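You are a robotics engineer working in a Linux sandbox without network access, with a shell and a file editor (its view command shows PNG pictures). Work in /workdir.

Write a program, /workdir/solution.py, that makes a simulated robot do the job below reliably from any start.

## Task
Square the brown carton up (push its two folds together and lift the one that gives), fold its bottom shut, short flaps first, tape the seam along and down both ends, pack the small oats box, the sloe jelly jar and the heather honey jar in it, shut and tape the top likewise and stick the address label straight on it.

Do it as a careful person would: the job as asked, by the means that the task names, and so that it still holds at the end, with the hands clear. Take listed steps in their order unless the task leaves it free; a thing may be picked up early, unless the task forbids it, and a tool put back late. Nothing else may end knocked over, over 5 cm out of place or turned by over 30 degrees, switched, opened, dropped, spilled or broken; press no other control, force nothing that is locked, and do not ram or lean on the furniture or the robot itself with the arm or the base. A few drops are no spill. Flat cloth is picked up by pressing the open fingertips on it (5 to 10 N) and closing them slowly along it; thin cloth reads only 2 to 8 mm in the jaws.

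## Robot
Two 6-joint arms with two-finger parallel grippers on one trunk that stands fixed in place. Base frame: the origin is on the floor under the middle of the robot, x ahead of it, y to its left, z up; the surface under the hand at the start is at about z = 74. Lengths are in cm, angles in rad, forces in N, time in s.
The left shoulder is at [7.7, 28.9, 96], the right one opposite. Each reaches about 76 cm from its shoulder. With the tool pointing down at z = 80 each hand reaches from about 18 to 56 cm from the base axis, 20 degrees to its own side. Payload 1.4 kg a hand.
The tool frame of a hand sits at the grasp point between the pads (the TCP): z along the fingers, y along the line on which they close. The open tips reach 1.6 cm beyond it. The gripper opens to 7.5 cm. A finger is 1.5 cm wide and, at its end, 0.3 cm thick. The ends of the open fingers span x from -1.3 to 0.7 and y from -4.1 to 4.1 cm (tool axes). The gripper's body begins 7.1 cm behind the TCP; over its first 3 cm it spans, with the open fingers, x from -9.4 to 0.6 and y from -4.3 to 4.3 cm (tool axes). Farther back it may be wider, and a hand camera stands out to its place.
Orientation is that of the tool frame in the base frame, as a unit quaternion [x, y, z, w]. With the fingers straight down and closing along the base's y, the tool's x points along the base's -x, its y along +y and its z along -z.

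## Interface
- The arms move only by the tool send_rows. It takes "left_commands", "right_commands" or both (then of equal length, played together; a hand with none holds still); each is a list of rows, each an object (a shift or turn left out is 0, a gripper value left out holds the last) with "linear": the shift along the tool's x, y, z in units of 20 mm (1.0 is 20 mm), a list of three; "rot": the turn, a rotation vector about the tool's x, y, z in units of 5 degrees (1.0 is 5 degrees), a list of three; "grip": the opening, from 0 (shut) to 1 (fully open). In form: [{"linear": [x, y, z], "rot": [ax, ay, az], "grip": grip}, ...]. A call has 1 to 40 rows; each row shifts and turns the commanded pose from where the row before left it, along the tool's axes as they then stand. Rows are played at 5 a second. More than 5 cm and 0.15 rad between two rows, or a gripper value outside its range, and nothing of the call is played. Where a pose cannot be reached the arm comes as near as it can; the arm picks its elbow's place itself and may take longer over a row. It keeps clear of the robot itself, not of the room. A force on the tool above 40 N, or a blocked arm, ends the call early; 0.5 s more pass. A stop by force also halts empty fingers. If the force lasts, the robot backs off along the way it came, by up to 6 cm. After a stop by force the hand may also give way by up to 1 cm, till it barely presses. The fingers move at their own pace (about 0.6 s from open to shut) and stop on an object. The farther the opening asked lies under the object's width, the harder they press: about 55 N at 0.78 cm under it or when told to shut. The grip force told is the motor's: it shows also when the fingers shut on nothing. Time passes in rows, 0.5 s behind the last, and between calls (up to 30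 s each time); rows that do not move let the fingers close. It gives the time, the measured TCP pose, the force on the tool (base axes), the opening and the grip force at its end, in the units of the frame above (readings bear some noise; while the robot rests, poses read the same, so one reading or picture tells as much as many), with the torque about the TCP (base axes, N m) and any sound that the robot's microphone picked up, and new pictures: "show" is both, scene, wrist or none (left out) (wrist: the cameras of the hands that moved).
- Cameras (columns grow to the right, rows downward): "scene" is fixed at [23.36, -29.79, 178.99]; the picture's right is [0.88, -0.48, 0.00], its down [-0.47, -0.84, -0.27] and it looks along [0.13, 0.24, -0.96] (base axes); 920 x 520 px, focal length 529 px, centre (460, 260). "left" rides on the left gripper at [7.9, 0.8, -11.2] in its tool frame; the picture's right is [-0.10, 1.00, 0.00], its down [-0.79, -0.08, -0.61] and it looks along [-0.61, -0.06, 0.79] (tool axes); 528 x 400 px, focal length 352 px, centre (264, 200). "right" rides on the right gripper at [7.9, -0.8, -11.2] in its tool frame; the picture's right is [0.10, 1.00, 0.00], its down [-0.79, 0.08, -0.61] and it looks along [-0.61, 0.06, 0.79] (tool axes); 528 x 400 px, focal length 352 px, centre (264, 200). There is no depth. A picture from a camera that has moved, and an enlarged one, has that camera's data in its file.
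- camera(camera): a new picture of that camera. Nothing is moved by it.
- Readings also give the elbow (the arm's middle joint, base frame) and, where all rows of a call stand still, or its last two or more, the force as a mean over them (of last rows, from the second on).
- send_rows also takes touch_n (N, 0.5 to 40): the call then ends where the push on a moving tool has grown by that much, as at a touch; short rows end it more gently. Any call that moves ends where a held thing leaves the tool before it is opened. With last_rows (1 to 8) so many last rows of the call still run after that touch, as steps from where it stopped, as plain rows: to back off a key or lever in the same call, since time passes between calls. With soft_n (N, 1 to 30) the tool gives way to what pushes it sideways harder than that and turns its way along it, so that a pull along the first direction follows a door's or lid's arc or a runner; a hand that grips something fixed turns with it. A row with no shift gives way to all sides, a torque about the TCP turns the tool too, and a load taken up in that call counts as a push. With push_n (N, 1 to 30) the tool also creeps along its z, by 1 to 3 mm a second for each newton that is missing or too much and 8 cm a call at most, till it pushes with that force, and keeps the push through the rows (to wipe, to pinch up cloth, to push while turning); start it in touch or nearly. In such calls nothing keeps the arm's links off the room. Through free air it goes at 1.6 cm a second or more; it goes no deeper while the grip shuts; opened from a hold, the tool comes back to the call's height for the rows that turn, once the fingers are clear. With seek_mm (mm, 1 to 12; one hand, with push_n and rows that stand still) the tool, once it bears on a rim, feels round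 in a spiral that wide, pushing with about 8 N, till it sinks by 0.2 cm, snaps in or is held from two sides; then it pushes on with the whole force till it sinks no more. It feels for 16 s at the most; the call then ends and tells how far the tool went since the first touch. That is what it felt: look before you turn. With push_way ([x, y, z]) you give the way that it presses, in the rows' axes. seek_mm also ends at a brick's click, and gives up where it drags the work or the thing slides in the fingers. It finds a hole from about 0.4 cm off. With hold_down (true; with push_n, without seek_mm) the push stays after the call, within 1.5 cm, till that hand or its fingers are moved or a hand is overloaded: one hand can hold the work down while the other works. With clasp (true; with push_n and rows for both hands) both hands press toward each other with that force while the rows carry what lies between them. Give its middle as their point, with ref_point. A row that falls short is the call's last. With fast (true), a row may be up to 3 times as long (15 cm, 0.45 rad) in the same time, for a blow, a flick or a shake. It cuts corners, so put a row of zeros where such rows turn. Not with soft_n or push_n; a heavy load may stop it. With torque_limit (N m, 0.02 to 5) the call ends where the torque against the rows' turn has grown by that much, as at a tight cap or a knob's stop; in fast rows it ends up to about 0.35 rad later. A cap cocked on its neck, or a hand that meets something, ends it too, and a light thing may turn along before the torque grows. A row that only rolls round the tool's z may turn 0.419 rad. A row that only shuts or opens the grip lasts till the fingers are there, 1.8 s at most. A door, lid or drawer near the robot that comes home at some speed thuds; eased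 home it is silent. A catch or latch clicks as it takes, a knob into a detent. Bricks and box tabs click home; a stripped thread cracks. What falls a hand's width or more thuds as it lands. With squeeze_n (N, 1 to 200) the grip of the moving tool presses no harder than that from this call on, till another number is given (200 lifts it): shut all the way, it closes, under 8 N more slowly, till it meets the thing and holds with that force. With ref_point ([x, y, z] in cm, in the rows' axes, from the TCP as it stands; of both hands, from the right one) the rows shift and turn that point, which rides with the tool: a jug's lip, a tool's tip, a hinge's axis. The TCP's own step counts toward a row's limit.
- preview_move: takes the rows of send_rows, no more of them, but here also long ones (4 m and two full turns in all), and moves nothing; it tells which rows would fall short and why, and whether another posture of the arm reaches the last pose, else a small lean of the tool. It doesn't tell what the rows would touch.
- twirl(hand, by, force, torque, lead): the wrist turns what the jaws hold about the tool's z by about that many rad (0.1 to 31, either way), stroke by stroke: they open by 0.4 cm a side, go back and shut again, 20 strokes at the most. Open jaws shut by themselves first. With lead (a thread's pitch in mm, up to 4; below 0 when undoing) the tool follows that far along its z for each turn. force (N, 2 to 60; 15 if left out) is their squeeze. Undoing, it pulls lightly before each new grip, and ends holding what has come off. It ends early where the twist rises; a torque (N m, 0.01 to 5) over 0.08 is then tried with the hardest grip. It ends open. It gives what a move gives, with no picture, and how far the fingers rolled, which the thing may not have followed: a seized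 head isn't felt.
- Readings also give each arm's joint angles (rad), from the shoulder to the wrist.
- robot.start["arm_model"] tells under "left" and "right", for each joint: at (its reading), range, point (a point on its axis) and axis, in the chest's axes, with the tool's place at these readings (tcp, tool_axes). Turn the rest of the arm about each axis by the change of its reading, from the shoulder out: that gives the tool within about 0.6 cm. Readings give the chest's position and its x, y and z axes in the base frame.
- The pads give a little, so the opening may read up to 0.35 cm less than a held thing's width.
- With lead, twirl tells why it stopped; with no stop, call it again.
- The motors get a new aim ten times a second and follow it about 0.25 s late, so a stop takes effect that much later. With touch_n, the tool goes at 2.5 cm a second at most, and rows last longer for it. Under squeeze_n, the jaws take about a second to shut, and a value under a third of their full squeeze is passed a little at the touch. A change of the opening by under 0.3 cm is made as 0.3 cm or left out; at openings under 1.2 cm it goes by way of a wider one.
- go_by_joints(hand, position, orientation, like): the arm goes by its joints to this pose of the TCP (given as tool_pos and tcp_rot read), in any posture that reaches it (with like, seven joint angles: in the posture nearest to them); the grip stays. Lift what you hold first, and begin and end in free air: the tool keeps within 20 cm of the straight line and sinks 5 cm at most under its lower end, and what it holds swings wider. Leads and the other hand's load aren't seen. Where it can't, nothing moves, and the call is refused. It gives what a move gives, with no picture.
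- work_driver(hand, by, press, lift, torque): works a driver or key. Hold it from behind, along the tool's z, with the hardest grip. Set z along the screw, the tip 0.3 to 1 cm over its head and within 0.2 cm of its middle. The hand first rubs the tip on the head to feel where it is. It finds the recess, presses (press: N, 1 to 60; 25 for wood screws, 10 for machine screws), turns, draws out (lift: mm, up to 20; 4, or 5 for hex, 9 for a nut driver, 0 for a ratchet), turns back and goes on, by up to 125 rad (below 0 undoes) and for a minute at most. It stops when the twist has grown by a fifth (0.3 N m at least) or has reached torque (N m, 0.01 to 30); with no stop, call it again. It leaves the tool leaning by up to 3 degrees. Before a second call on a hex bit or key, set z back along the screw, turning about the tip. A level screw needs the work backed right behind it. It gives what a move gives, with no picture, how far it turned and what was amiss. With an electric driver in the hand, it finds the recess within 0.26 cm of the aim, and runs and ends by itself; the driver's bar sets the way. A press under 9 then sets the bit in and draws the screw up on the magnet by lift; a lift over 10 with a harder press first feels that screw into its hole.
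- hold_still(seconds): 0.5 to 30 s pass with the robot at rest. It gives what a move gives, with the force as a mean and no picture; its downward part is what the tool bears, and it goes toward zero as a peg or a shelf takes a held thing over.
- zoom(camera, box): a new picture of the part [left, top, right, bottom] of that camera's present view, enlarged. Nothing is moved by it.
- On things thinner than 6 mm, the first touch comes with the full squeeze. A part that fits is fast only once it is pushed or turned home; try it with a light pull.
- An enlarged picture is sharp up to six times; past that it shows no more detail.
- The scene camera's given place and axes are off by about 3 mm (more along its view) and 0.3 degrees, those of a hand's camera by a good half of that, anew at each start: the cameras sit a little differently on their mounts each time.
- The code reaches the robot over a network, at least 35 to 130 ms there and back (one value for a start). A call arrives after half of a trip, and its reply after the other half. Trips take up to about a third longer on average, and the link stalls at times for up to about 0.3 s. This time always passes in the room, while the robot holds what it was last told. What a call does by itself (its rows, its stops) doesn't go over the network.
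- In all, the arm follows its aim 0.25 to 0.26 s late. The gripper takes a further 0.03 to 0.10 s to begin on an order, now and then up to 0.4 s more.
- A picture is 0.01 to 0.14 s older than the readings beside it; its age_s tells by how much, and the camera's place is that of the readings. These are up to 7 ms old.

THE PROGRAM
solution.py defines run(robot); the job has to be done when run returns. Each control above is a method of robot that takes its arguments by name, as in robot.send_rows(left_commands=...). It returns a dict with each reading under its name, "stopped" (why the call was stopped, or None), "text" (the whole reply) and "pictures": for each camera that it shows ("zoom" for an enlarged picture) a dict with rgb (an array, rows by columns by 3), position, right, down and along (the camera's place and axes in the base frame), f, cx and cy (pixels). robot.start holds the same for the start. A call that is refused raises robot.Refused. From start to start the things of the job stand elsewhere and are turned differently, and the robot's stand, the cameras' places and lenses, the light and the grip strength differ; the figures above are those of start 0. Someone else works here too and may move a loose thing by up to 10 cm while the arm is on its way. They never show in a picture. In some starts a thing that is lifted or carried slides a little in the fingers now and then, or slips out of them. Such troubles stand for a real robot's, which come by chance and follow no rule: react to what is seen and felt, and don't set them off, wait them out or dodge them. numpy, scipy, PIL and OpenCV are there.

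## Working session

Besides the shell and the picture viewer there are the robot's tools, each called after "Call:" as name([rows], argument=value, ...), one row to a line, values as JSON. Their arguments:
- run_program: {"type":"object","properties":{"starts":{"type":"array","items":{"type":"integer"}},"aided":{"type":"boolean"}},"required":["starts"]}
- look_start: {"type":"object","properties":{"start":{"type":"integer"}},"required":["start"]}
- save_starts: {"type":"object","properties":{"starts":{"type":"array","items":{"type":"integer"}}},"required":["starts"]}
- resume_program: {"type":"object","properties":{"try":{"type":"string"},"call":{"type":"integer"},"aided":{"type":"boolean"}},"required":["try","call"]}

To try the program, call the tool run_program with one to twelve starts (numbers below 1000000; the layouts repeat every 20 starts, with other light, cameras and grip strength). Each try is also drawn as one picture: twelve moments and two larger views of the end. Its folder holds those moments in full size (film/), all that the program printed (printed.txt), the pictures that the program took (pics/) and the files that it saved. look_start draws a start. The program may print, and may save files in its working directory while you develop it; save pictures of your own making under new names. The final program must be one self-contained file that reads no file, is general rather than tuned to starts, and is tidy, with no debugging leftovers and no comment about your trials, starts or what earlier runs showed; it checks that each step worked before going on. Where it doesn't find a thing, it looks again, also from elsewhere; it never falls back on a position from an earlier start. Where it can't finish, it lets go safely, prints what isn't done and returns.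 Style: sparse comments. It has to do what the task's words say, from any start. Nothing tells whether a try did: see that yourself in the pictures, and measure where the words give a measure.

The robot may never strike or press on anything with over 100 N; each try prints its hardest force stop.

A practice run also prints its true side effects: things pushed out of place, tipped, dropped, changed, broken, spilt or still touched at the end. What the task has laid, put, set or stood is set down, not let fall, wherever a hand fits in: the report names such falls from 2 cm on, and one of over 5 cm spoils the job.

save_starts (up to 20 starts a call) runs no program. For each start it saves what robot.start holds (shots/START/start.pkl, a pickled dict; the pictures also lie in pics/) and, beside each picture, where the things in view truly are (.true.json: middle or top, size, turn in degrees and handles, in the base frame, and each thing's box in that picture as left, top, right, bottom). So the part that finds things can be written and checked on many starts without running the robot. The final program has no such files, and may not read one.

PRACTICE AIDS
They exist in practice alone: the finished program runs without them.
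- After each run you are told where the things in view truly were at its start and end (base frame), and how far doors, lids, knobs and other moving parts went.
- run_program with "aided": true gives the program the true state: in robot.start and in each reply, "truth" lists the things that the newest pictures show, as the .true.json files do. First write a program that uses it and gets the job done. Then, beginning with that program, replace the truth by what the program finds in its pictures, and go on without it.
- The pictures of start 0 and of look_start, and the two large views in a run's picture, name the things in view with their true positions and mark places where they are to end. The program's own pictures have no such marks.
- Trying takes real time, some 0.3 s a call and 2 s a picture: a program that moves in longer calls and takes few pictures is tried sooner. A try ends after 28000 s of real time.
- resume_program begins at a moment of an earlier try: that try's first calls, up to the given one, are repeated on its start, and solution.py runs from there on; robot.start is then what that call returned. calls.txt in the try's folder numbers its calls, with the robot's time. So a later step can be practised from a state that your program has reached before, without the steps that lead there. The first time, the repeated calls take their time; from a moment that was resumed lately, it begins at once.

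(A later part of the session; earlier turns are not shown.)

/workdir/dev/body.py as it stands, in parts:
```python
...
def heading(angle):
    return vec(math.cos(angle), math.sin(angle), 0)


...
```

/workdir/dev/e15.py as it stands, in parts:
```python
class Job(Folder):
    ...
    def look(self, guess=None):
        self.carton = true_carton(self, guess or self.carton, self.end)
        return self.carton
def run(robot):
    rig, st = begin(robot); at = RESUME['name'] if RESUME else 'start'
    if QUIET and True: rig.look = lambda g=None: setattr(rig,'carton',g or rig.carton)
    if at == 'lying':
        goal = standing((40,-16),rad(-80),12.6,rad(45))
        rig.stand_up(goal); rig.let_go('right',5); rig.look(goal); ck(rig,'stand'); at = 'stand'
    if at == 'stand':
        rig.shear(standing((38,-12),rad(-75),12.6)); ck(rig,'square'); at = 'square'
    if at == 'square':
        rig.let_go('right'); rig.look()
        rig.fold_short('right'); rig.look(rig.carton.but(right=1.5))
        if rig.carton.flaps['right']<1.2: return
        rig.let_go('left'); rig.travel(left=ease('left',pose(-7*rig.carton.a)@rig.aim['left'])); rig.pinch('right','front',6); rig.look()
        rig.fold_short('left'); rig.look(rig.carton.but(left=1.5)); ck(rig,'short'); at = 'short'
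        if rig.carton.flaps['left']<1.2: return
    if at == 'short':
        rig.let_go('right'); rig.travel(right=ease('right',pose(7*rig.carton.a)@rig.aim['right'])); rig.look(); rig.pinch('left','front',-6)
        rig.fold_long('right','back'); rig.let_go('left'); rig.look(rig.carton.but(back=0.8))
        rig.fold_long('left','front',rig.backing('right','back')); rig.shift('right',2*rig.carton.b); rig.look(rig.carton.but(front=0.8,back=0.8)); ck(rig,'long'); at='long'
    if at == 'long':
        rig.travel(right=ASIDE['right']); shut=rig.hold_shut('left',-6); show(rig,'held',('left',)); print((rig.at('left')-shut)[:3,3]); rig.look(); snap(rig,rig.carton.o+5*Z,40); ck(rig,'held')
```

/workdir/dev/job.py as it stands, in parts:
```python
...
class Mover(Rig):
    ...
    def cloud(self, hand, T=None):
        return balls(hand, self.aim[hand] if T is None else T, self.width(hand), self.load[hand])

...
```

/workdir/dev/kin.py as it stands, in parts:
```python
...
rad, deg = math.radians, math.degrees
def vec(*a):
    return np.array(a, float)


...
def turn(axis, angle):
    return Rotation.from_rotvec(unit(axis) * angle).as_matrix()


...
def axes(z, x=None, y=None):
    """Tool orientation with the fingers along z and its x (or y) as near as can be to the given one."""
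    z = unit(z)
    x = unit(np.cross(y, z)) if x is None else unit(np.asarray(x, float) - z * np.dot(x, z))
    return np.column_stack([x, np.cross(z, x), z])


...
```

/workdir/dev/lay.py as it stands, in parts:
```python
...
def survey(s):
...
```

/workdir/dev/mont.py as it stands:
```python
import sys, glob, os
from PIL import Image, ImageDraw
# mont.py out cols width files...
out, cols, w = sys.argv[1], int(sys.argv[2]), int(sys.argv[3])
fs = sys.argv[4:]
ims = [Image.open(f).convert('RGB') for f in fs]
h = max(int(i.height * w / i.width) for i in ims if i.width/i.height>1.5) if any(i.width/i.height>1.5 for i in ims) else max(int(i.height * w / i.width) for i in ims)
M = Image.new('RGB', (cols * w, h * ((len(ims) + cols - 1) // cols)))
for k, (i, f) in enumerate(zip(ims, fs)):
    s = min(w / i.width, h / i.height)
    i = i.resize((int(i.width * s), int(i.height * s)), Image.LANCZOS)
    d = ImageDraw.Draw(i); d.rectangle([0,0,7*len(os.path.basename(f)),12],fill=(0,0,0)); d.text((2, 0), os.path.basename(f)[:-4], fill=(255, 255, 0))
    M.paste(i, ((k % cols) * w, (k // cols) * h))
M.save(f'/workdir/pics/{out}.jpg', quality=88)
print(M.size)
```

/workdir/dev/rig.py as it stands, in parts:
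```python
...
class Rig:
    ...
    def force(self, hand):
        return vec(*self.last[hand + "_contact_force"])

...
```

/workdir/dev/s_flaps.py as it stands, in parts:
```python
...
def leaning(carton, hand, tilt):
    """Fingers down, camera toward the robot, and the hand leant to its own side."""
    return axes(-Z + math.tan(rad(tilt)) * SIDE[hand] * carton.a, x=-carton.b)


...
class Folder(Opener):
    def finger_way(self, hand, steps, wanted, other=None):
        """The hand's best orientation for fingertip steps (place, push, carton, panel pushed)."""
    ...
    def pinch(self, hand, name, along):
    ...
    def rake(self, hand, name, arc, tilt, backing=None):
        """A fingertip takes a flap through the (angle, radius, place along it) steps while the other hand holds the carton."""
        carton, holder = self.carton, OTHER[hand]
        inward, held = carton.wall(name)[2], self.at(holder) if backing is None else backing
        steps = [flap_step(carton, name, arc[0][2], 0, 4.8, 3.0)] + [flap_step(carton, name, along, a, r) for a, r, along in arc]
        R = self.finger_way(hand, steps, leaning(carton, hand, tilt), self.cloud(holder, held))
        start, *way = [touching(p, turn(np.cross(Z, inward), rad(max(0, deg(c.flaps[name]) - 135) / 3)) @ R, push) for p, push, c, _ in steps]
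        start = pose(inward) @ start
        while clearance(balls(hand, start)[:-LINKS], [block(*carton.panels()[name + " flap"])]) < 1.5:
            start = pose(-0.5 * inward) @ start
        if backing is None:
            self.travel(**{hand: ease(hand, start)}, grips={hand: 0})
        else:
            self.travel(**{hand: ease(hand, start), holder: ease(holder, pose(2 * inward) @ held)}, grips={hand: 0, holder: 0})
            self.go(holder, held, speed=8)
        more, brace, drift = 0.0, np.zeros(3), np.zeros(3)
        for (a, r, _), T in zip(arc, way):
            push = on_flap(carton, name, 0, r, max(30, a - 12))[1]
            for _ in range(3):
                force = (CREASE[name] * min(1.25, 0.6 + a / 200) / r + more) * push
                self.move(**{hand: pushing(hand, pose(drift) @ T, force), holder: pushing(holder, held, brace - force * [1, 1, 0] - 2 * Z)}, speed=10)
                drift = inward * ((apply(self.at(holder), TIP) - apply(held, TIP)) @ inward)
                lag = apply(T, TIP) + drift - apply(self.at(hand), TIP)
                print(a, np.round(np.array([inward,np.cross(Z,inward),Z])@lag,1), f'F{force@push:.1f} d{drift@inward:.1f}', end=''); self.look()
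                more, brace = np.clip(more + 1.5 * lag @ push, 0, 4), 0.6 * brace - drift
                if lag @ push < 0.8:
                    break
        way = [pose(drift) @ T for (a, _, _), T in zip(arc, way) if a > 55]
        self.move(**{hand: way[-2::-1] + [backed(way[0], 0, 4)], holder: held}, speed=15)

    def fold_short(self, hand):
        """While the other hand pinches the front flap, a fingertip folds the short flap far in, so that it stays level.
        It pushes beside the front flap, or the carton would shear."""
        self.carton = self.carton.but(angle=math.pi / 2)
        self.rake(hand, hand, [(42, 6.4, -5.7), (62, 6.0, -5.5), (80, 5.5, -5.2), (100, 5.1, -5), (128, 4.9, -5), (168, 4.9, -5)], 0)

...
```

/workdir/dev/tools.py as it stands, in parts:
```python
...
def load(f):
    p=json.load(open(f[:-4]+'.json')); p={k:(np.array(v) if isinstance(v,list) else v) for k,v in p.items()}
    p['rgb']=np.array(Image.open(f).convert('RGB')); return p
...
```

```bash
cd /workdir; python3 -c "
import json
for t in json.load(open('/workdir/shots/7/pics/000_scene.true.json'))['things']: print(t)
" | cut -c1-360; cat runs/011_start13/printed.txt | cut -c1-200 | tail -30; cd dev; python3 mont.py z 2 800 ../runs/011_start13/pics/011_right.png ../runs/011_start13/pics/017_left.png ../runs/011_start13/pics/019_left.png ../runs/011_start13/pics/024_left.png
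```

```text
{'name': 'brown carton', 'centre': [38.3, -16.7, 74.2], 'size': [22.0, 10.1, 0.4], 'yaw': -110.0, 'tilt': 0, 'foot_top_z': [74.0, 74.3]}
{'name': 'small oats box', 'centre': [46.3, 27.3, 75.8], 'size': [9.0, 5.0, 3.6], 'yaw': 80.0, 'tilt': 0, 'foot_top_z': [74.0, 77.6], 'box': [330, 273, 339, 282]}
{'name': 'brown carton inside', 'top': [34.1, -15.2, 81.8], 'size': [20.8, 13.8], 'yaw': -110.0}
{'name': 'sloe jelly jar', 'centre': [28.2, 15.1, 77.1], 'size': [5.2, 5.2, 6.2], 'yaw': -118.0, 'tilt': 0, 'foot_top_z': [74.0, 80.2], 'box': [385, 291, 408, 315]}
{'name': 'heather honey jar', 'centre': [23.0, 27.1, 77.1], 'size': [5.2, 5.2, 6.2], 'yaw': 69.0, 'tilt': 0, 'foot_top_z': [74.0, 80.2], 'box': [363, 339, 381, 362]}
{'name': 'address label', 'centre': [45.1, 9.6, 81.5], 'size': [7.6, 11.4, 0.0], 'yaw': -124.0, 'tilt': 0, 'foot_top_z': [81.4, 81.6], 'box': [358, 211, 389, 256]}
{'name': 'brown carton left bottom flap', 'centre': [31.5, -10.5, 74.8], 'handles': [[27.9, -11.8, 74.9]], 'moves': 'turns', 'axis': [-0.34, -0.94, 0.03], 'pivot': [35.1, -11.8, 74.8], 'now': 0.0, 'shut_open': [90.0, 0.0], 'box': [439, 216, 500, 258]}
{'name': 'brown carton front bottom flap', 'centre': [29.9, -13.7, 74.2], 'handles': [[28.3, -9.3, 74.2]], 'moves': 'turns', 'axis': [0.34, 0.94, 0.0], 'pivot': [33.5, -15.0, 74.2], 'now': 0.0, 'shut_open': [90.0, 0.0], 'box': [448, 218, 525, 260]}
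{'name': 'brown carton left wall', 'centre': [39.5, -13.4, 74.8], 'moves': 'turns', 'axis': [-0.94, 0.34, 0.0], 'pivot': [36.9, -20.4, 74.9], 'now': 2.0, 'shut_open': [90.0, 0.0], 'box': [428, 188, 491, 233]}
{'name': 'label feeder', 'centre': [47.3, 8.1, 77.7], 'size': [12.0, 11.8, 7.5], 'yaw': -124.0, 'tilt': 0, 'foot_top_z': [74.0, 81.5], 'box': [349, 202, 401, 253]}
{'name': 'brown carton back bottom flap', 'centre': [24.8, -27.8, 75.1], 'handles': [[20.8, -30.1, 75.1]], 'moves': 'turns', 'axis': [-0.34, -0.94, 0.0], 'pivot': [28.4, -29.1, 75.1], 'now': 0.0, 'shut_open': [90.0, 0.0], 'box': [493, 194, 577, 242]}
{'name': 'brown carton back wall', 'centre': [33.2, -30.8, 75.1], 'moves': 'turns', 'axis': [-0.94, 0.34, 0.0], 'pivot': [29.5, -41.1, 74.9], 'now': 178.0, 'shut_open': [90.0, 0.0], 'box': [483, 162, 568, 217]}
{'name': 'brown carton left top flap', 'centre': [47.5, -16.3, 74.8], 'handles': [[50.3, -17.3, 74.8]], 'moves': 'turns', 'axis': [0.34, 0.94, -0.03], 'pivot': [43.9, -15.0, 74.8], 'now': 0.0, 'shut_open': [90.0, 0.0], 'box': [421, 172, 473, 202]}
{'name': 'brown carton front top flap', 'centre': [46.6, -19.7, 74.2], 'handles': [[49.4, -20.7, 74.2]], 'moves': 'turns', 'axis': [-0.34, -0.94, 0.0], 'pivot': [43.0, -18.4, 74.2], 'now': 0.0, 'shut_open': [90.0, 0.0]}
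{'name': 'brown carton back top flap', 'centre': [41.6, -33.8, 75.1], 'handles': [[44.4, -34.8, 75.1]], 'moves': 'turns', 'axis': [0.34, 0.94, 0.0], 'pivot': [38.0, -32.5, 75.1], 'now': 0.0, 'shut_open': [90.0, 0.0], 'box': [501, 147, 553, 173]}
[6.4] above | l [ 38.5 -11.8  91.3] e[-0.2  0.4  0.3] r0.7 F[-2  3  0] w0.00 | r [ 40.3 -62.9  88. ] e[-0.1  0.4  0.2] r1.1 F[-1  3  0] w6.00
[9.4] down | l [ 38.5 -11.8  91.3] e[-0.2  0.4  0.3] r0.5 F[-2  1  0] w0.00 | r [ 40.3 -63.   75.9] e[ 0.3 -0.3  0.6] r1.1 F[ 2 -2  0] w6.00
[10.9] shut | l [ 38.5 -11.8  91.3] e[-0.1  0.4  0.3] r0.5 F[-2  1  1] w0.00 | r [ 40.2 -63.1  75.8] e[ 0.2 -0.4  0.5] r0.9 F[0 0 1] w2.19
      {'name': 'address label', 'centre': [50.6, 17.5, 81.5], 'size': [7.6, 11.4, 0.0], 'yaw': -91.0, 'tilt': 0, 'foot_top_z': [81.4, 81.6]}
      {'name': 'red tape gun', 'centre': [44.6, -60.4, 76.9], 'size': [30.7, 12.5, 5.8], 'yaw': 11.0, 'tilt': 0, 'foot_top_z': [74.0, 79.8], 'handles': [[35.8, -63.9, 76.9]]}
[13.3] lift | l [ 38.6 -11.8  91.3] e[-0.1  0.4  0.3] r0.5 F[-2  1  0] w0.00 | r [ 38.7 -62.   84.4] e[-1.3  0.8 -2.8] r5.2 F[ 0  0 -6] w2.19
      {'name': 'address label', 'centre': [50.6, 17.5, 81.5], 'size': [7.6, 11.4, 0.0], 'yaw': -91.0, 'tilt': 0, 'foot_top_z': [81.4, 81.6]}
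      {'name': 'red tape gun', 'centre': [43.1, -59.4, 85.0], 'size': [30.7, 12.5, 5.8], 'yaw': 11.0, 'tilt': 6, 'foot_top_z': [80.5, 89.5], 'handles': [[34.3, -62.9, 85.6]]}
[20.4] upright | l [ 38.6 -11.8  91.3] e[-0.1  0.4  0.3] r0.6 F[-2  1  0] w0.00 | r [ 40.2 -33.1  98.7] e[-1.1  0.3 -3.4] r7.6 F[ 1 -2 -2] w2.19
      {'name': 'address label', 'centre': [50.6, 17.5, 81.5], 'size': [7.6, 11.4, 0.0], 'yaw': -91.0, 'tilt': 0, 'foot_top_z': [81.4, 81.6]}
      {'name': 'red tape gun', 'centre': [39.0, -36.9, 95.6], 'size': [30.7, 12.5, 5.8], 'yaw': -92.0, 'tilt': 86, 'foot_top_z': [79.0, 112.3], 'handles': [[38.9, -31.0, 103.1]]}
-- ck up call 14
[24.0] press | l [ 38.6 -11.8  91.3] e[-0.1  0.4  0.3] r0.6 F[-2  2 -1] w0.00 | r [ 42.3 -33.5  93.3] e[ 1.  -0.1  2.2] r4.6 F[0 0 4] w2.19
      {'name': 'address label', 'centre': [50.6, 17.5, 81.5], 'size': [7.6, 11.4, 0.0], 'yaw': -91.0, 'tilt': 0, 'foot_top_z': [81.4, 81.6]}
      {'name': 'red tape gun', 'centre': [41.6, -37.6, 90.8], 'size': [30.7, 12.5, 5.8], 'yaw': -73.0, 'tilt': 98, 'foot_top_z': [74.3, 107.3], 'handles': [[40.1, -31.2, 97.7]]}
      {'name': 'carton leaflet', 'centre': [74.1, -27.2, 87.3], 'size': [42.0, 19.3, 26.5], 'yaw': -85.0, 'tilt': 0, 'foot_top_z': [74.0, 100.5]}
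[26.2] drag | l [ 38.6 -11.8  91.3] e[-0.1  0.4  0.3] r0.6 F[-2  2  0] w0.00 | r [ 41.4 -26.1  93.4] e[ 0.7 -0.7  2.3] r5.5 F[-2 -2  4] w2.19
      {'name': 'address label', 'centre': [50.6, 17.5, 81.5], 'size': [7.6, 11.4, 0.0], 'yaw': -91.0, 'tilt': 0, 'foot_top_z': [81.4, 81.6]}
      {'name': 'red tape gun', 'centre': [40.7, -30.5, 90.9], 'size': [30.7, 12.5, 5.8], 'yaw': -75.0, 'tilt': 97, 'foot_top_z': [74.5, 107.3], 'handles': [[39.4, -23.9, 97.6]]}
      {'name': 'carton leaflet', 'centre': [74.1, -27.2, 87.3], 'size': [42.0, 19.3, 26.5], 'yaw': -85.0, 'tilt': 0, 'foot_top_z': [74.0, 100.5]}
[28.1] drag | l [ 38.6 -11.8  91.3] e[-0.1  0.4  0.3] r0.6 F[-1  3  0] w0.00 | r [ 41.2 -19.8  93.7] e[ 0.8 -0.5  2.6] r5.3 F[-1 -2  5] w2.19
      {'name': 'address label', 'centre': [50.6, 17.5, 81.5], 'size': [7.6, 11.4, 0.0], 'yaw': -91.0, 'tilt': 0, 'foot_top_z': [81.4, 81.6]}
      {'name': 'red tape gun', 'centre': [40.5, -24.3, 91.1], 'size': [30.7, 12.5, 5.8], 'yaw': -74.0, 'tilt': 98, 'foot_top_z': [74.6, 107.6], 'handles': [[39.1, -17.8, 97.9]]}
-- ck laid call 21
[30.4] up | l [ 38.6 -11.8  91.3] e[-0.1  0.4  0.3] r0.6 F[-1  2  0] w0.00 | r [ 39.4 -17.7  94.5] e[-0.8 -0.3 -2.6] r4.8 F[ 0  0 -7] w2.19
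      {'name': 'address label', 'centre': [50.6, 17.5, 81.5], 'size': [7.6, 11.4, 0.0], 'yaw': -91.0, 'tilt': 0, 'foot_top_z': [81.4, 81.6]}
      {'name': 'red tape gun', 'centre': [38.4, -21.9, 91.6], 'size': [30.7, 12.5, 5.8], 'yaw': -86.0, 'tilt': 88, 'foot_top_z': [75.2, 107.9], 'handles': [[37.9, -15.4, 98.5]]}
   truth:  front[39.5, -19.7, 74.2] yaw-86.0 tilt0 gun[38.4, -21.9, 91.6] yaw-86.0 tilt88 lw=2.0 lTf=0.0 lBf=0.0 fTf=0.0 fBf=0.0 kw=178.0 kBf=0.0 kTf=0.0
(1600, 1212)
```

View /workdir/pics/z.jpg

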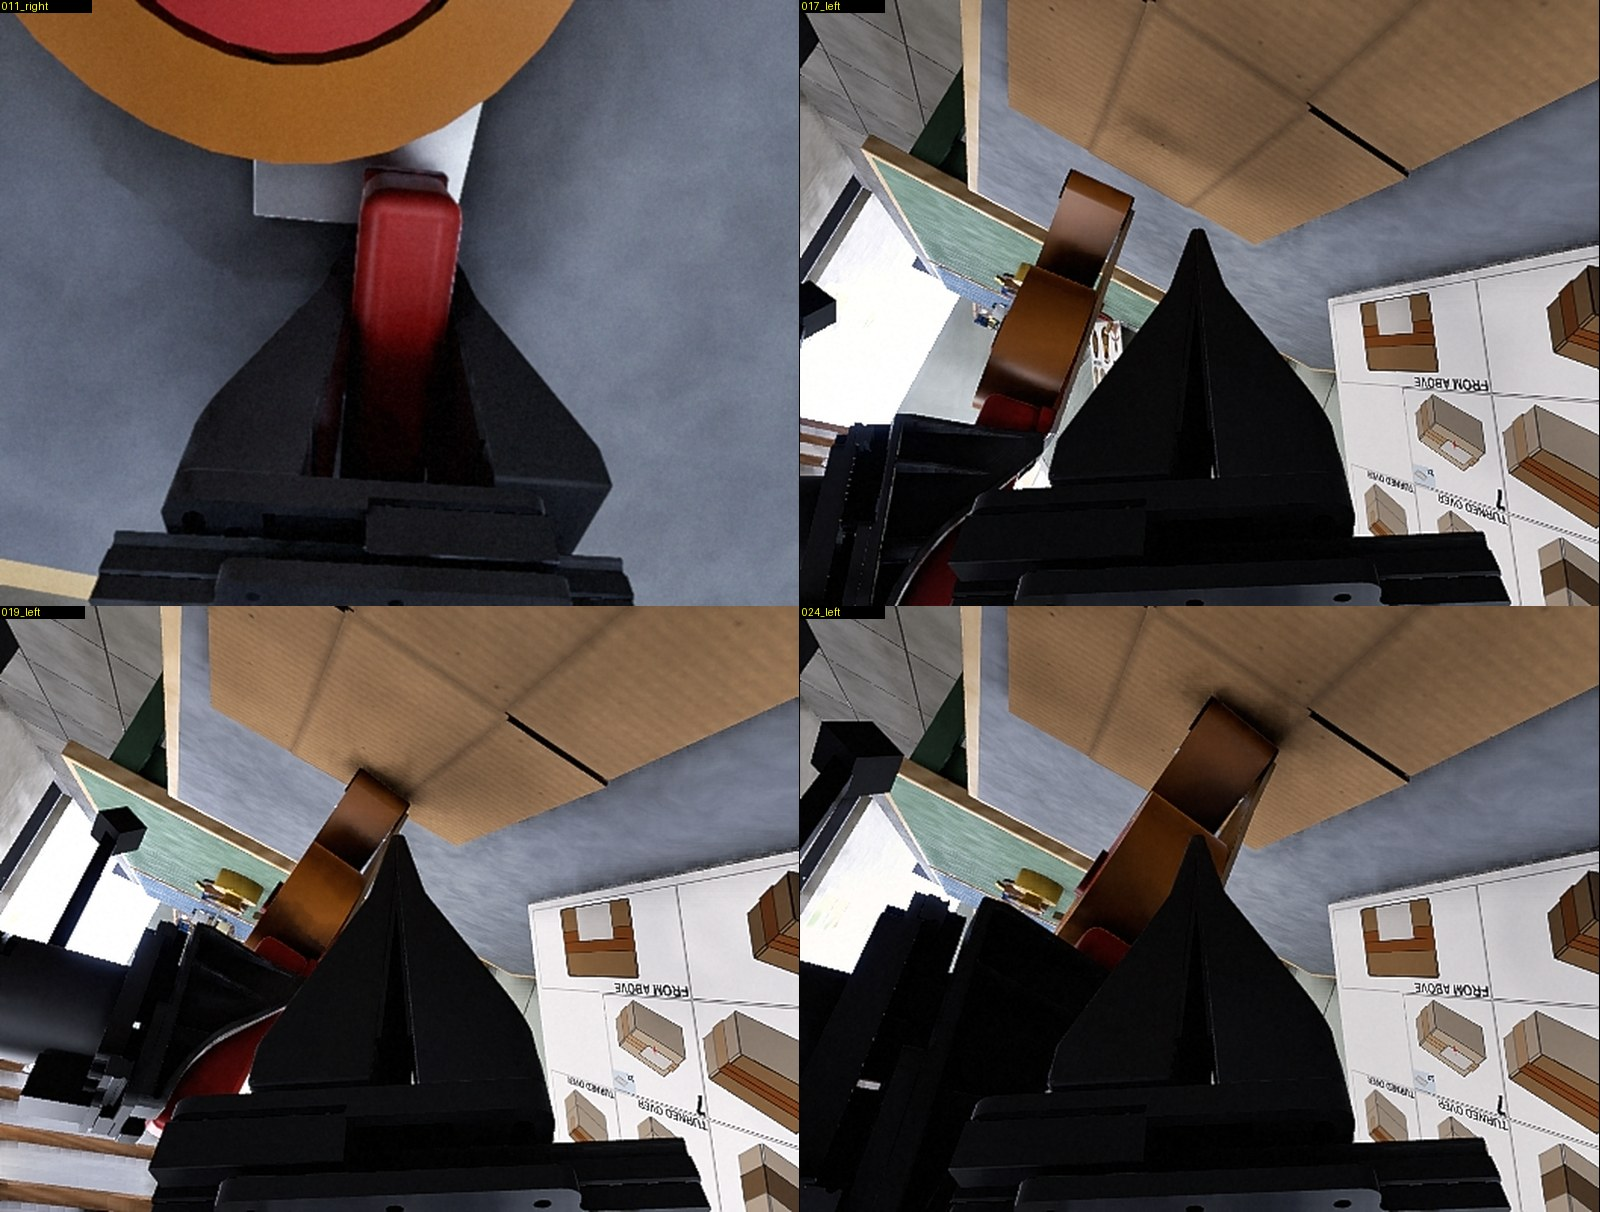

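```bash
cd /workdir/dev; cat lay.py; cat tools.py; cat > t2.py <<'E'
exec(open('kin.py').read()); exec(open('rig.py').read()); exec(open('body.py').read())
from lay import survey
import cv2
W=np.full((5*260,4*400,3),255,np.uint8)
for s in range(20):
    T=survey(s)[0]
    if not isinstance(T,dict): T={t['name']:t for t in T}
    im=np.full((260,400,3),255,np.uint8)
    P=lambda p:(int(200-(p[1]+15)*2.9),int(260-(p[0]-5)*2.9))
    def rect(c,size,yaw,col):
        R=turn(Z,rad(yaw)); pts=[P(vec(*c)+R@vec(a*size[0]/2,b*size[1]/2,0)) for a,b in((1,1),(1,-1),(-1,-1),(-1,1))]
        cv2.polylines(im,[np.array(pts)],True,col,2)
    for n,t in T.items():
        if n in('small oats box','label feeder','address label','carton leaflet','red tape gun') or n.endswith('jar'):
            rect(t['centre'],t['size'],t['yaw'],{'s':(255,100,0),'l':(0,0,0),'a':(150,150,150),'c':(0,160,0),'r':(0,0,255),'h':(0,200,255)}[n[0]])
    t=T['brown carton']; e=heading(rad(T['brown carton inside']['yaw'])); rect(vec(*t['centre'])+7.5*e,(37,25),T['brown carton inside']['yaw'],(40,90,160))
    rect((43,-14,0),(22.7,15.7),-80,(255,0,255))
    for x in (20,40,60): cv2.line(im,P((x,50)),P((x,45)),(0,0,0))
    cv2.putText(im,str(s),(5,20),0,0.7,(0,0,0),2); cv2.rectangle(im,(0,0),(399,259),(0,0,0))
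    W[s//4*260:s//4*260+260,s%4*400:s%4*400+400]=im
cv2.imwrite('/workdir/pics/z.jpg',W)
E
python3 t2.py
```

```text
exec(open('/workdir/dev/tools.py').read())
import pickle
def survey(s):
    d=glob.glob(f'/workdir/runs/01[45]_start{s}')[0]
    T={}
    for c in ['scene','left','right']:
        for t in json.load(open(f'/workdir/shots/{s}/pics/000_{c}.true.json'))['things']: T[t['name']]=t
    for l in pickle.load(open(d+'/log.pkl','rb')):
        for t in l['truth']: T[t['name']]=t
    P={c:load(sorted(glob.glob(d+f'/pics/*_{c}.png'))[-1]) for c in ('scene','left','right')}
    return T,P
if __name__=='__main__':
    ims=[]
    for s in range(20):
        T,P=survey(s)
        F=pose((0,0,74),np.column_stack([-Y,X,Z]))
        im=ortho(P['scene'],F,(-45,85),(0,90),k=3.4,grid=10)
        cv2.putText(im,str(s),(5,40),0,1,(255,0,0),2)
        ims.append(im)
        g=T.get('red tape gun'); l=T.get('carton leaflet')
        print(s,'gun',g and (g['handles'][0][:2],g['yaw']),'leaf',l and (l['centre'][:2],l['yaw']))
    save(np.vstack([np.hstack(ims[i:i+4]) for i in range(0,20,4)]))
import json, glob, os, sys
exec(open('/workdir/dev/kin.py').read()+open('/workdir/dev/rig.py').read())
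from PIL import Image
np.set_printoptions(precision=2, suppress=True, linewidth=160)
def load(f):
    p=json.load(open(f[:-4]+'.json')); p={k:(np.array(v) if isinstance(v,list) else v) for k,v in p.items()}
    p['rgb']=np.array(Image.open(f).convert('RGB')); return p
def latest():
    return sorted(glob.glob('/workdir/runs/*'),key=lambda s:int(os.path.basename(s).split('_')[0]))[-1]
def ortho(p,T,ur,vr,k=20,grid=2):
    us=np.arange(ur[0],ur[1],1/k); vs=np.arange(vr[1],vr[0],-1/k)
    U,V=np.meshgrid(us,vs)
    uv=project(p,apply(T,np.stack([U,V,0*U],-1))).astype(np.float32)-0.5
    im=cv2.remap(p['rgb'],uv[...,0],uv[...,1],cv2.INTER_CUBIC)
    if grid:
        o=im.copy()
        for u in np.arange(math.ceil(ur[0]/grid)*grid,ur[1],grid):
            x=int(round((u-ur[0])*k)); cv2.line(o,(x,0),(x,o.shape[0]),(0,255,0),1); cv2.putText(im,f'{u:g}',(x+2,12),0,0.4,(255,255,0));cv2.putText(o,f'{u:g}',(x+2,12),0,0.4,(255,255,0))
        for v in np.arange(math.ceil(vr[0]/grid)*grid,vr[1],grid):
            y=int(round((vr[1]-v)*k)); cv2.line(o,(0,y),(o.shape[1],y),(0,255,0),1); cv2.putText(im,f'{v:g}',(2,y-2),0,0.4,(255,255,0));cv2.putText(o,f'{v:g}',(2,y-2),0,0.4,(255,255,0))
        im=cv2.addWeighted(im,0.7,o,0.3,0)
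    return im
def save(im,name='z'):
    Image.fromarray(im).save(f'/workdir/pics/{name}.jpg',quality=90)
```

View /workdir/pics/z.jpg

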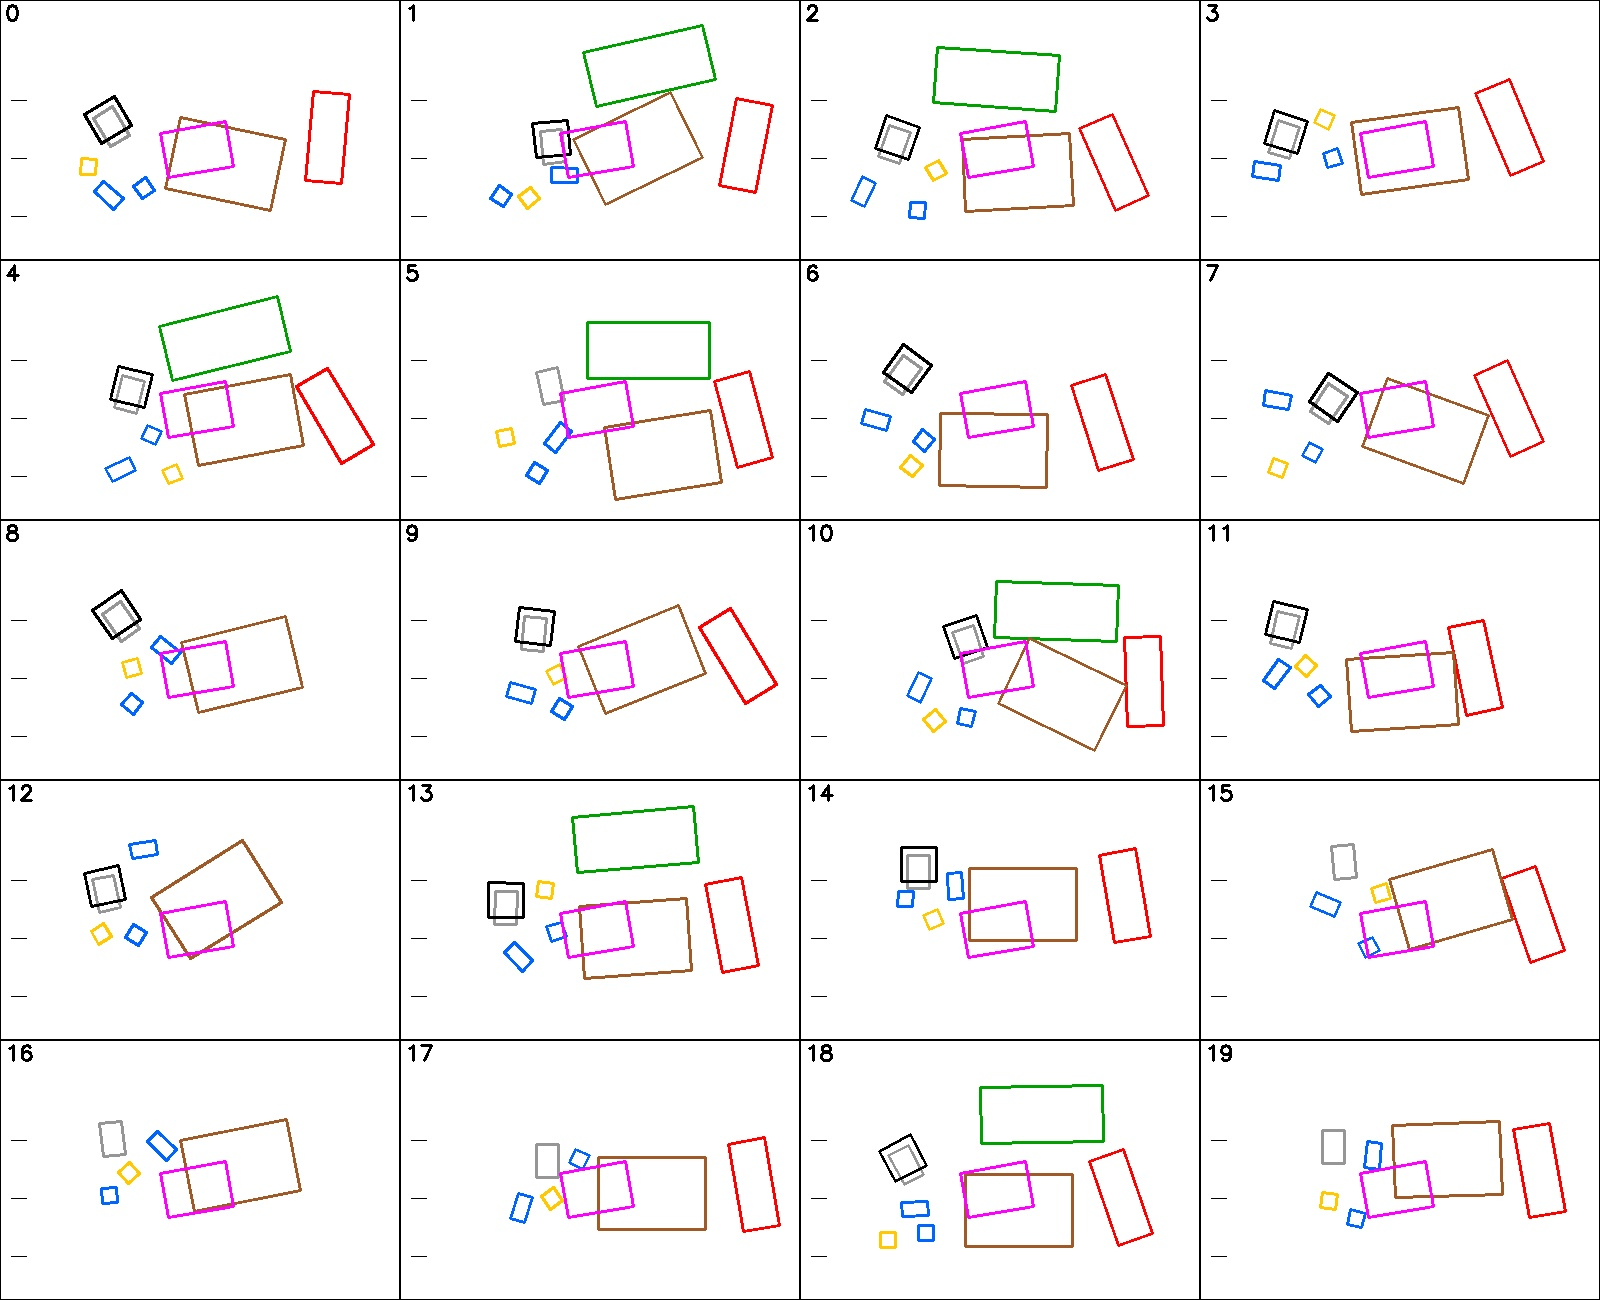

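```bash
cd /workdir; grep -n -A40 'pinch' runs/048_start7/printed.txt | cut -c1-330 | head -24; echo; grep -A14 'finger left' runs/047_start7/printed.txt | cut -c1-200|head -14
```

```text
10:   pinch 2.0
11-   o[ 38.2 -12.4  86.7] yaw-74  th87.2 rB=118
12-   finger left [ 0.    0.2  -0.98] [ 0.   -0.98 -0.2 ] b-10:2.5 j3:-0.4 other:0.5 b-10:0.9 b-10:0.6 b-10:0.1 b-10:-0.3
13-42 [1.8 0.2 0.4] F4.3 d0.0   o[ 38.3 -12.5  86.7] yaw-75  th87.1 lB=33 rB=118
14-42 [-0.5 -0.1  0.1] F6.4 d-0.0   o[ 38.3 -12.5  86.7] yaw-75  th87.1 lB=48 rB=118
15-62 [-0.9  0.1  0.3] F6.6 d0.0   o[ 38.3 -12.5  86.6] yaw-75  th87.4 fB=-4 lB=69 rB=109
16-   ! stop at 124.1 out of reach []
17-80 [-0.9  0.4 -0. ] F6.4 d0.0   o[ 38.3 -12.5  86.6] yaw-75  th87.4 fB=-4 lB=81 rB=105
18-   ! stop at 125.2 out of reach []
19-100 [-0.8  0.6 -1.8] F7.3 d0.1   o[ 38.3 -12.5  86.6] yaw-75  th87.4 fB=-4 lB=82 rB=105
20-   ! stop at 126.3 out of reach []
21-100 [-0.8  0.6 -1.8] F10.0 d0.1   o[ 38.3 -12.5  86.6] yaw-75  th87.4 fB=-4 lB=82 rB=105
22-   ! stop at 127.5 out of reach []
23-100 [-0.8  0.6 -1.8] F11.3 d0.1   o[ 38.3 -12.5  86.6] yaw-75  th87.4 fB=-4 lB=82 rB=105
24-   ! stop at 128.6 out of reach []
25-128 [-1.6  0.5 -4. ] F12.6 d0.1   o[ 38.3 -12.5  86.6] yaw-75  th87.4 fB=-4 lB=82 rB=105
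26-   ! stop at 129.7 out of reach []
27-128 [-1.6  0.5 -3.8] F12.6 d0.1   o[ 38.3 -12.5  86.6] yaw-75  th87.5 fB=-4 lB=83 rB=104
28-   ! stop at 130.8 out of reach []
29-128 [-1.4  0.4 -3.7] F12.6 d0.3   o[ 38.3 -12.5  86.6] yaw-75  th87.5 fB=-4 lB=85 rB=100
30-   ! stop at 132.0 out of reach []
31-168 [-4.1  0.2 -5.4] F12.7 d0.4   o[ 38.3 -12.5  86.6] yaw-75  th87.8 fB=-4 lB=87 rB=99
32-   ! stop at 133.2 out of reach []
33-168 [-4.   0.1 -5.3] F12.7 d0.4   o[ 38.3 -12.4  86.6] yaw-75  th87.9 fB=-4 lB=89 rB=99

   finger left -0.3 [ 0.18 -0.1  -0.98] [-0.9 -0.3 -0.1]
   overhang 0.18751501650244032
42 [1.4 0.1 0.4] F4.5 d-0.0   o[ 38.3 -12.5  86.6] yaw-75  th87.4 lB=37 rB=99
42 [0.5 0.1 0.5] F6.1 d-0.0   o[ 38.3 -12.5  86.6] yaw-75  th87.4 lB=43 rB=99
62 [-0.1  0.2  0.2] F7.4 d-0.0   o[ 38.3 -12.5  86.6] yaw-75  th87.4 lB=65 rB=96
80 [-0.2  0.3  0.5] F7.6 d0.0   o[ 38.3 -12.5  86.6] yaw-75  th87.5 lB=84 rB=85
100 [0.2 0.4 0.7] F7.3 d0.2   o[ 38.3 -12.5  86.6] yaw-75  th87.5 lB=102 rB=85
128 [1.8 0.2 2.1] F6.7 d0.3   o[ 38.2 -12.5  86.7] yaw-75  th87.5 lB=144 rB=85
160 [1.2 0.2 0.7] F6.7 d0.4   o[ 38.1 -12.4  86.7] yaw-74  th87.8 lB=156 rB=85
   o[ 38.1 -12.5  86.7] yaw-75  th87.5 lB=83 rB=85
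-- ck short call 86
   finger left -0.3 [ 0.47 -0.27 -0.84] [-0.9 -0.3 -0.4]
   overhang 0.7045142187238911
45 [1.9 1.3 0.9] F7.0 d0.9   o[ 36.8 -12.4  86.9] yaw-72 [ 0.05  0.02 -1.  ] th88.7 kB=23 lB=83 rB=86 fT=6
```

```bash
cd /workdir/dev; python3 - <<'E'
s=open('s_flaps.py').read()
s=s.replace("(128, 4.9, -5), (168, 4.9, -5)]","(128, 4.9, -5), (165, 4.9, -5)]")
s=s.replace("""        R = self.finger_way(hand, steps, leaning(carton, hand, tilt), self.cloud(holder, held))
""","""        R = self.finger_way(hand, steps, leaning(carton, hand, tilt), self.cloud(holder, held))
        if hand == 'left' and name == 'left': R = axes(carton.T[:3,:3] @ vec(0.14, 0.14, -0.98), x=-carton.b)
""")
s=s.replace("""                print(a, np.round(np.array([inward,np.cross(Z,inward),Z])@lag,1), f'F{force@push:.1f} d{drift@inward:.1f}', end=''); self.look()
""","""                print(a, np.round(np.array([inward,np.cross(Z,inward),Z])@lag,1), f'F{force@push:.1f} d{drift@inward:.1f}', end='; ')
                if name in ('front','back') or a>150: self.look()
""")
open('s_flaps.py','w').write(s)
s=open('e15.py').read()
s=s.replace("rig.pinch('right','front',6)","rig.pinch('right','front',8)")
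open('e15.py','w').write(s)
E
python3 res.py 39 square; ./build.sh kin.py rig.py body.py job.py s_open.py s_flaps.py dbg.py resume.py e15.py; cat build.sh
```

```text
039_start7 call 44
built
#!/bin/bash
# usage: build.sh part1.py part2.py ... -> ../solution.py
cd /workdir/dev
cat "$@" > ../solution.py
python3 -m py_compile ../solution.py && echo built
```

Call:
resume_program(try="039_start7", call=44, aided=true)

```text
start 7: the program ran to its end; ended at 191 s after 81 calls; force stops 0; side effects: parcel left bottom is still touched; picture: runs/049_start7/film.png
truly, at the start (base frame, cm): brown carton middle [38.3, -16.7, 74.2], turned -110.0 degrees; small oats box middle [46.3, 27.3, 75.8], turned 80.0 degrees; brown carton inside top [34.1, -15.2, 81.8], turned -110.0 degrees; sloe jelly jar middle [28.2, 15.1, 77.1], turned -118.0 degrees; heather honey jar middle [23.0, 27.1, 77.1], turned 69.0 degrees; address label middle [45.1, 9.6, 81.5], turned -124.0 degrees; brown carton left bottom flap middle [31.5, -10.5, 74.8], turned to 0.0 degrees (shut 90.0, open 0.0); brown carton front bottom flap middle [29.9, -13.7, 74.2], turned to 0.0 degrees (shut 90.0, open 0.0); brown carton left wall middle [39.5, -13.4, 74.8], turned to 2.0 degrees (shut 90.0, open 0.0); label feeder middle [47.3, 8.1, 77.7], turned -124.0 degrees; brown carton back bottom flap middle [24.8, -27.8, 75.1], turned to 0.0 degrees (shut 90.0, open 0.0); brown carton back wall middle [33.2, -30.8, 75.1], turned to 178.0 degrees (shut 90.0, open 0.0); brown carton left top flap middle [47.5, -16.3, 74.8], turned to 0.0 degrees (shut 90.0, open 0.0); brown carton front top flap middle [46.6, -19.7, 74.2], turned to 0.0 degrees (shut 90.0, open 0.0); brown carton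 back top flap middle [41.6, -33.8, 75.1], turned to 0.0 degrees (shut 90.0, open 0.0)
truly, at the end (base frame, cm): brown carton middle [26.8, -4.1, 88.6], turned -94.0 degrees; small oats box middle [46.3, 27.3, 75.8], turned 80.0 degrees; heather honey jar middle [23.0, 27.1, 77.1], turned 69.0 degrees; address label middle [45.1, 9.6, 81.5], turned -124.0 degrees; brown carton left bottom flap middle [35.0, 3.3, 89.5], turned to 121.8 degrees (shut 90.0, open 0.0); brown carton left wall middle [35.3, 5.9, 86.3], turned to 87.4 degrees (shut 90.0, open 0.0); brown carton back wall middle [42.1, -5.9, 88.6], turned to 92.6 degrees (shut 90.0, open 0.0); brown carton left top flap middle [35.1, 4.2, 77.9], turned to -1.2 degrees (shut 90.0, open 0.0); brown carton front top flap middle [26.6, -5.9, 79.9], turned to 0.2 degrees (shut 90.0, open 0.0); brown carton right bottom flap middle [34.2, -11.4, 94.1], turned to 99.2 degrees (shut 90.0, open 0.0); brown carton back top flap middle [41.8, -7.7, 79.9], turned to 0.6 degrees (shut 90.0, open 0.0); brown carton front bottom flap middle [27.8, -2.3, 97.2], turned to 11.7 degrees (shut 90.0, open 0.0); brown carton back bottom flap middle [41.6, -4.0, 97.2], turned to 10.7 degrees (shut 90.0, open 0.0); brown carton right wall middle [33.6, -15.9, 90.9], turned to 87.4 degrees (shut 90.0, open 0.0); brown carton right top flap middle [33.4, -17.7, 82.6], turned to -0.7 degrees (shut 90.0, open 0.0); label feeder middle [47.3, 8.1, 77.7], turned -124.0 degrees
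truly, parts that move: brown carton left bottom flap turns from 90 (shut) to 0 (open) degrees: 0 at the start, 0 to 167.2 on the way, 121.8 at the end; brown carton front bottom flap turns from 90 (shut) to 0 (open) degrees: 0 at the start, -3.4 to 31.1 on the way, 11.7 at the end; brown carton left wall turns from 90 (shut) to 0 (open) degrees: 2 at the start, 2 to 92 on the way, 87.4 at the end; brown carton back bottom flap turns from 90 (shut) to 0 (open) degrees: 0 at the start, 0 to 27.5 on the way, 10.7 at the end; brown carton back wall turns from 90 (shut) to 0 (open) degrees: 178 at the start, 88 to 178 on the way, 92.6 at the end; brown carton left top flap turns from 90 (shut) to 0 (open) degrees: 0 at the start, -1.3 to 0 on the way, -1.2 at the end; brown carton front top flap turns from 90 (shut) to 0 (open) degrees: 0 at the start, -4.4 to 10.8 on the way, 0.2 at the end; brown carton back top flap turns from 90 (shut) to 0 (open) degrees: 0 at the start, 0 to 11.8 on the way, 0.6 at the end
2 ] b-10:2.5 j3:-0.1 b-10:1.0 b-10:0.9 b-10:0.5 b-10:0.1 b-10:-0.3
42 [2.  0.2 0.7] F4.3 d0.1; 42 [-0.1 -0.1  0.2] F6.3 d0.0; 62 [-0.5  0.   0. ] F6.9 d0.0; 80 [-0.6  0.3  0.3] F7.3 d0.1; 100 [-0.3  0.2  0.6] F7.8 d0.1; 128 [2.5 0.2 2.5] F8.6 d0.4; 165 [2.  0.2 0.5] F8.7 d0.5;    o[ 38.  -12.2  86.7] yaw-74  th89.1 lB=167 rB=100
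   o[ 38.1 -12.4  86.7] yaw-74  th87.4 lB=99 rB=100
-- ck short call 75
   o[ 38.1 -12.4  86.6] yaw-74  th87.4 lB=99 rB=100
   pinch 2.0
   finger right [-0.27  0.27 -0.93] [-0.04 -0.96 -0.27] other:3.1 other:1.8 other:1.5 other:1.7 b-10:1.2
42 [ 1.2 -0.8  0.4] F6.5 d0.2;    o[ 37.3 -12.7  87.2] yaw-77 [ 0.08  0.02 -1.  ] th89.5 fB=6 kB=16 lB=90 rB=100
42 [ 1.  -0.8  0.4] F7.8 d0.2;    o[ 37.2 -12.8  87.1] yaw-78 [ 0.08  0.02 -1.  ] th89.7 fB=6 kB=17 lB=90 rB=100 fT=4
60 [ 1.7 -1.   0.4] F10.1 d0.3;    o[ 36.7 -13.1  86.6] yaw-79  th88.8 kB=25 lB=90 rB=100 fT=10
60 [ 1.4 -1.   0.6] F11.3 d0.2;    o[ 36.7 -13.3  86.6] yaw-79  th87.4 kB=28 lB=90 rB=100 fT=10
76 [ 2.7 -1.2  0.6] F12.9 d0.6;    o[ 36.3 -13.5  86.6] yaw-80  th87.5 kB=24 lB=90 rB=100 fT=11
92 [ 3.2 -1.3 -0.4] F14.2 d0.7;    o[ 36.3 -13.5  86.5] yaw-80  th87.5 kB=26 lB=90 rB=100 fT=11
92 [ 3.2 -1.3 -0.4] F14.2 d0.7;    o[ 36.3 -13.5  86.5] yaw-80  th87.5 kB=26 lB=90 rB=100 fT=11
92 [ 3.2 -1.3 -0.4] F14.2 d0.7;    o[ 36.3 -13.5  86.5] yaw-80  th87.5 kB=26 lB=90 rB=100 fT=11
   o[ 34.9 -13.4  86.6] yaw-84  th87.4 kB=12 lB=90 rB=99
   finger right [-0.54 -0.   -0.84] [-0. -1.  0.] b-8:0.3
   finger left [ 0.39  0.38 -0.84] [ 0.08 -0.92 -0.38] b-11:5.8 worked:3.4 b-5:3.7 b-5:2.7 b-5:1.9
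42 [ 1.1 -0.3  0.2] F6.5 d0.0;    o[ 34.7 -13.2  86.9] yaw-86  th87.4 fB=18 kB=12 lB=90 rB=99
42 [ 1.1 -0.4  0.4] F7.8 d0.0;    o[ 34.8 -13.2  86.9] yaw-86  th87.5 fB=19 kB=12 lB=90 rB=99
60 [ 2.9 -0.9  1.2] F10.2 d0.3;    o[ 35.2 -13.1  86.6] yaw-87  th87.4 fB=25 kB=12 lB=90 rB=99 kT=7
60 [ 2.9 -1.1  1.5] F11.7 d0.3;    o[ 35.3 -13.   86.6] yaw-87  th87.4 fB=26 kB=12 lB=90 rB=99 kT=7
76 [ 4.5 -1.3  1.4] F12.9 d0.9;    o[ 35.8 -12.9  86.5] yaw-88  th87.3 fB=29 kB=12 lB=90 rB=99 kT=10
92 [ 5.1 -1.3  0.3] F14.2 d1.2;    o[ 36.  -12.9  86.5] yaw-88  th87.5 fB=31 kB=12 lB=90 rB=99 fT=-4 kT=12
   o[ 37.3 -12.7  86.6] yaw-90  th87.5 fB=16 kB=11 lB=89 rB=99
-- ck long call 120
   hold 2.0 [-0.    0.87 -0.5 ]
[190.8] held | l [34.4 -1.6 87. ] e[ 0.3 -0.6  0.5] r2.0 F[-1  1  1] w3.46
[-2.86  4.09 -6.33]
   o[34.5 -5.  88.5] yaw-94 [-0.03 -0.21 -0.98] th87.5 fB=12 kB=11 lB=122 rB=99
-- ck held call 125
```

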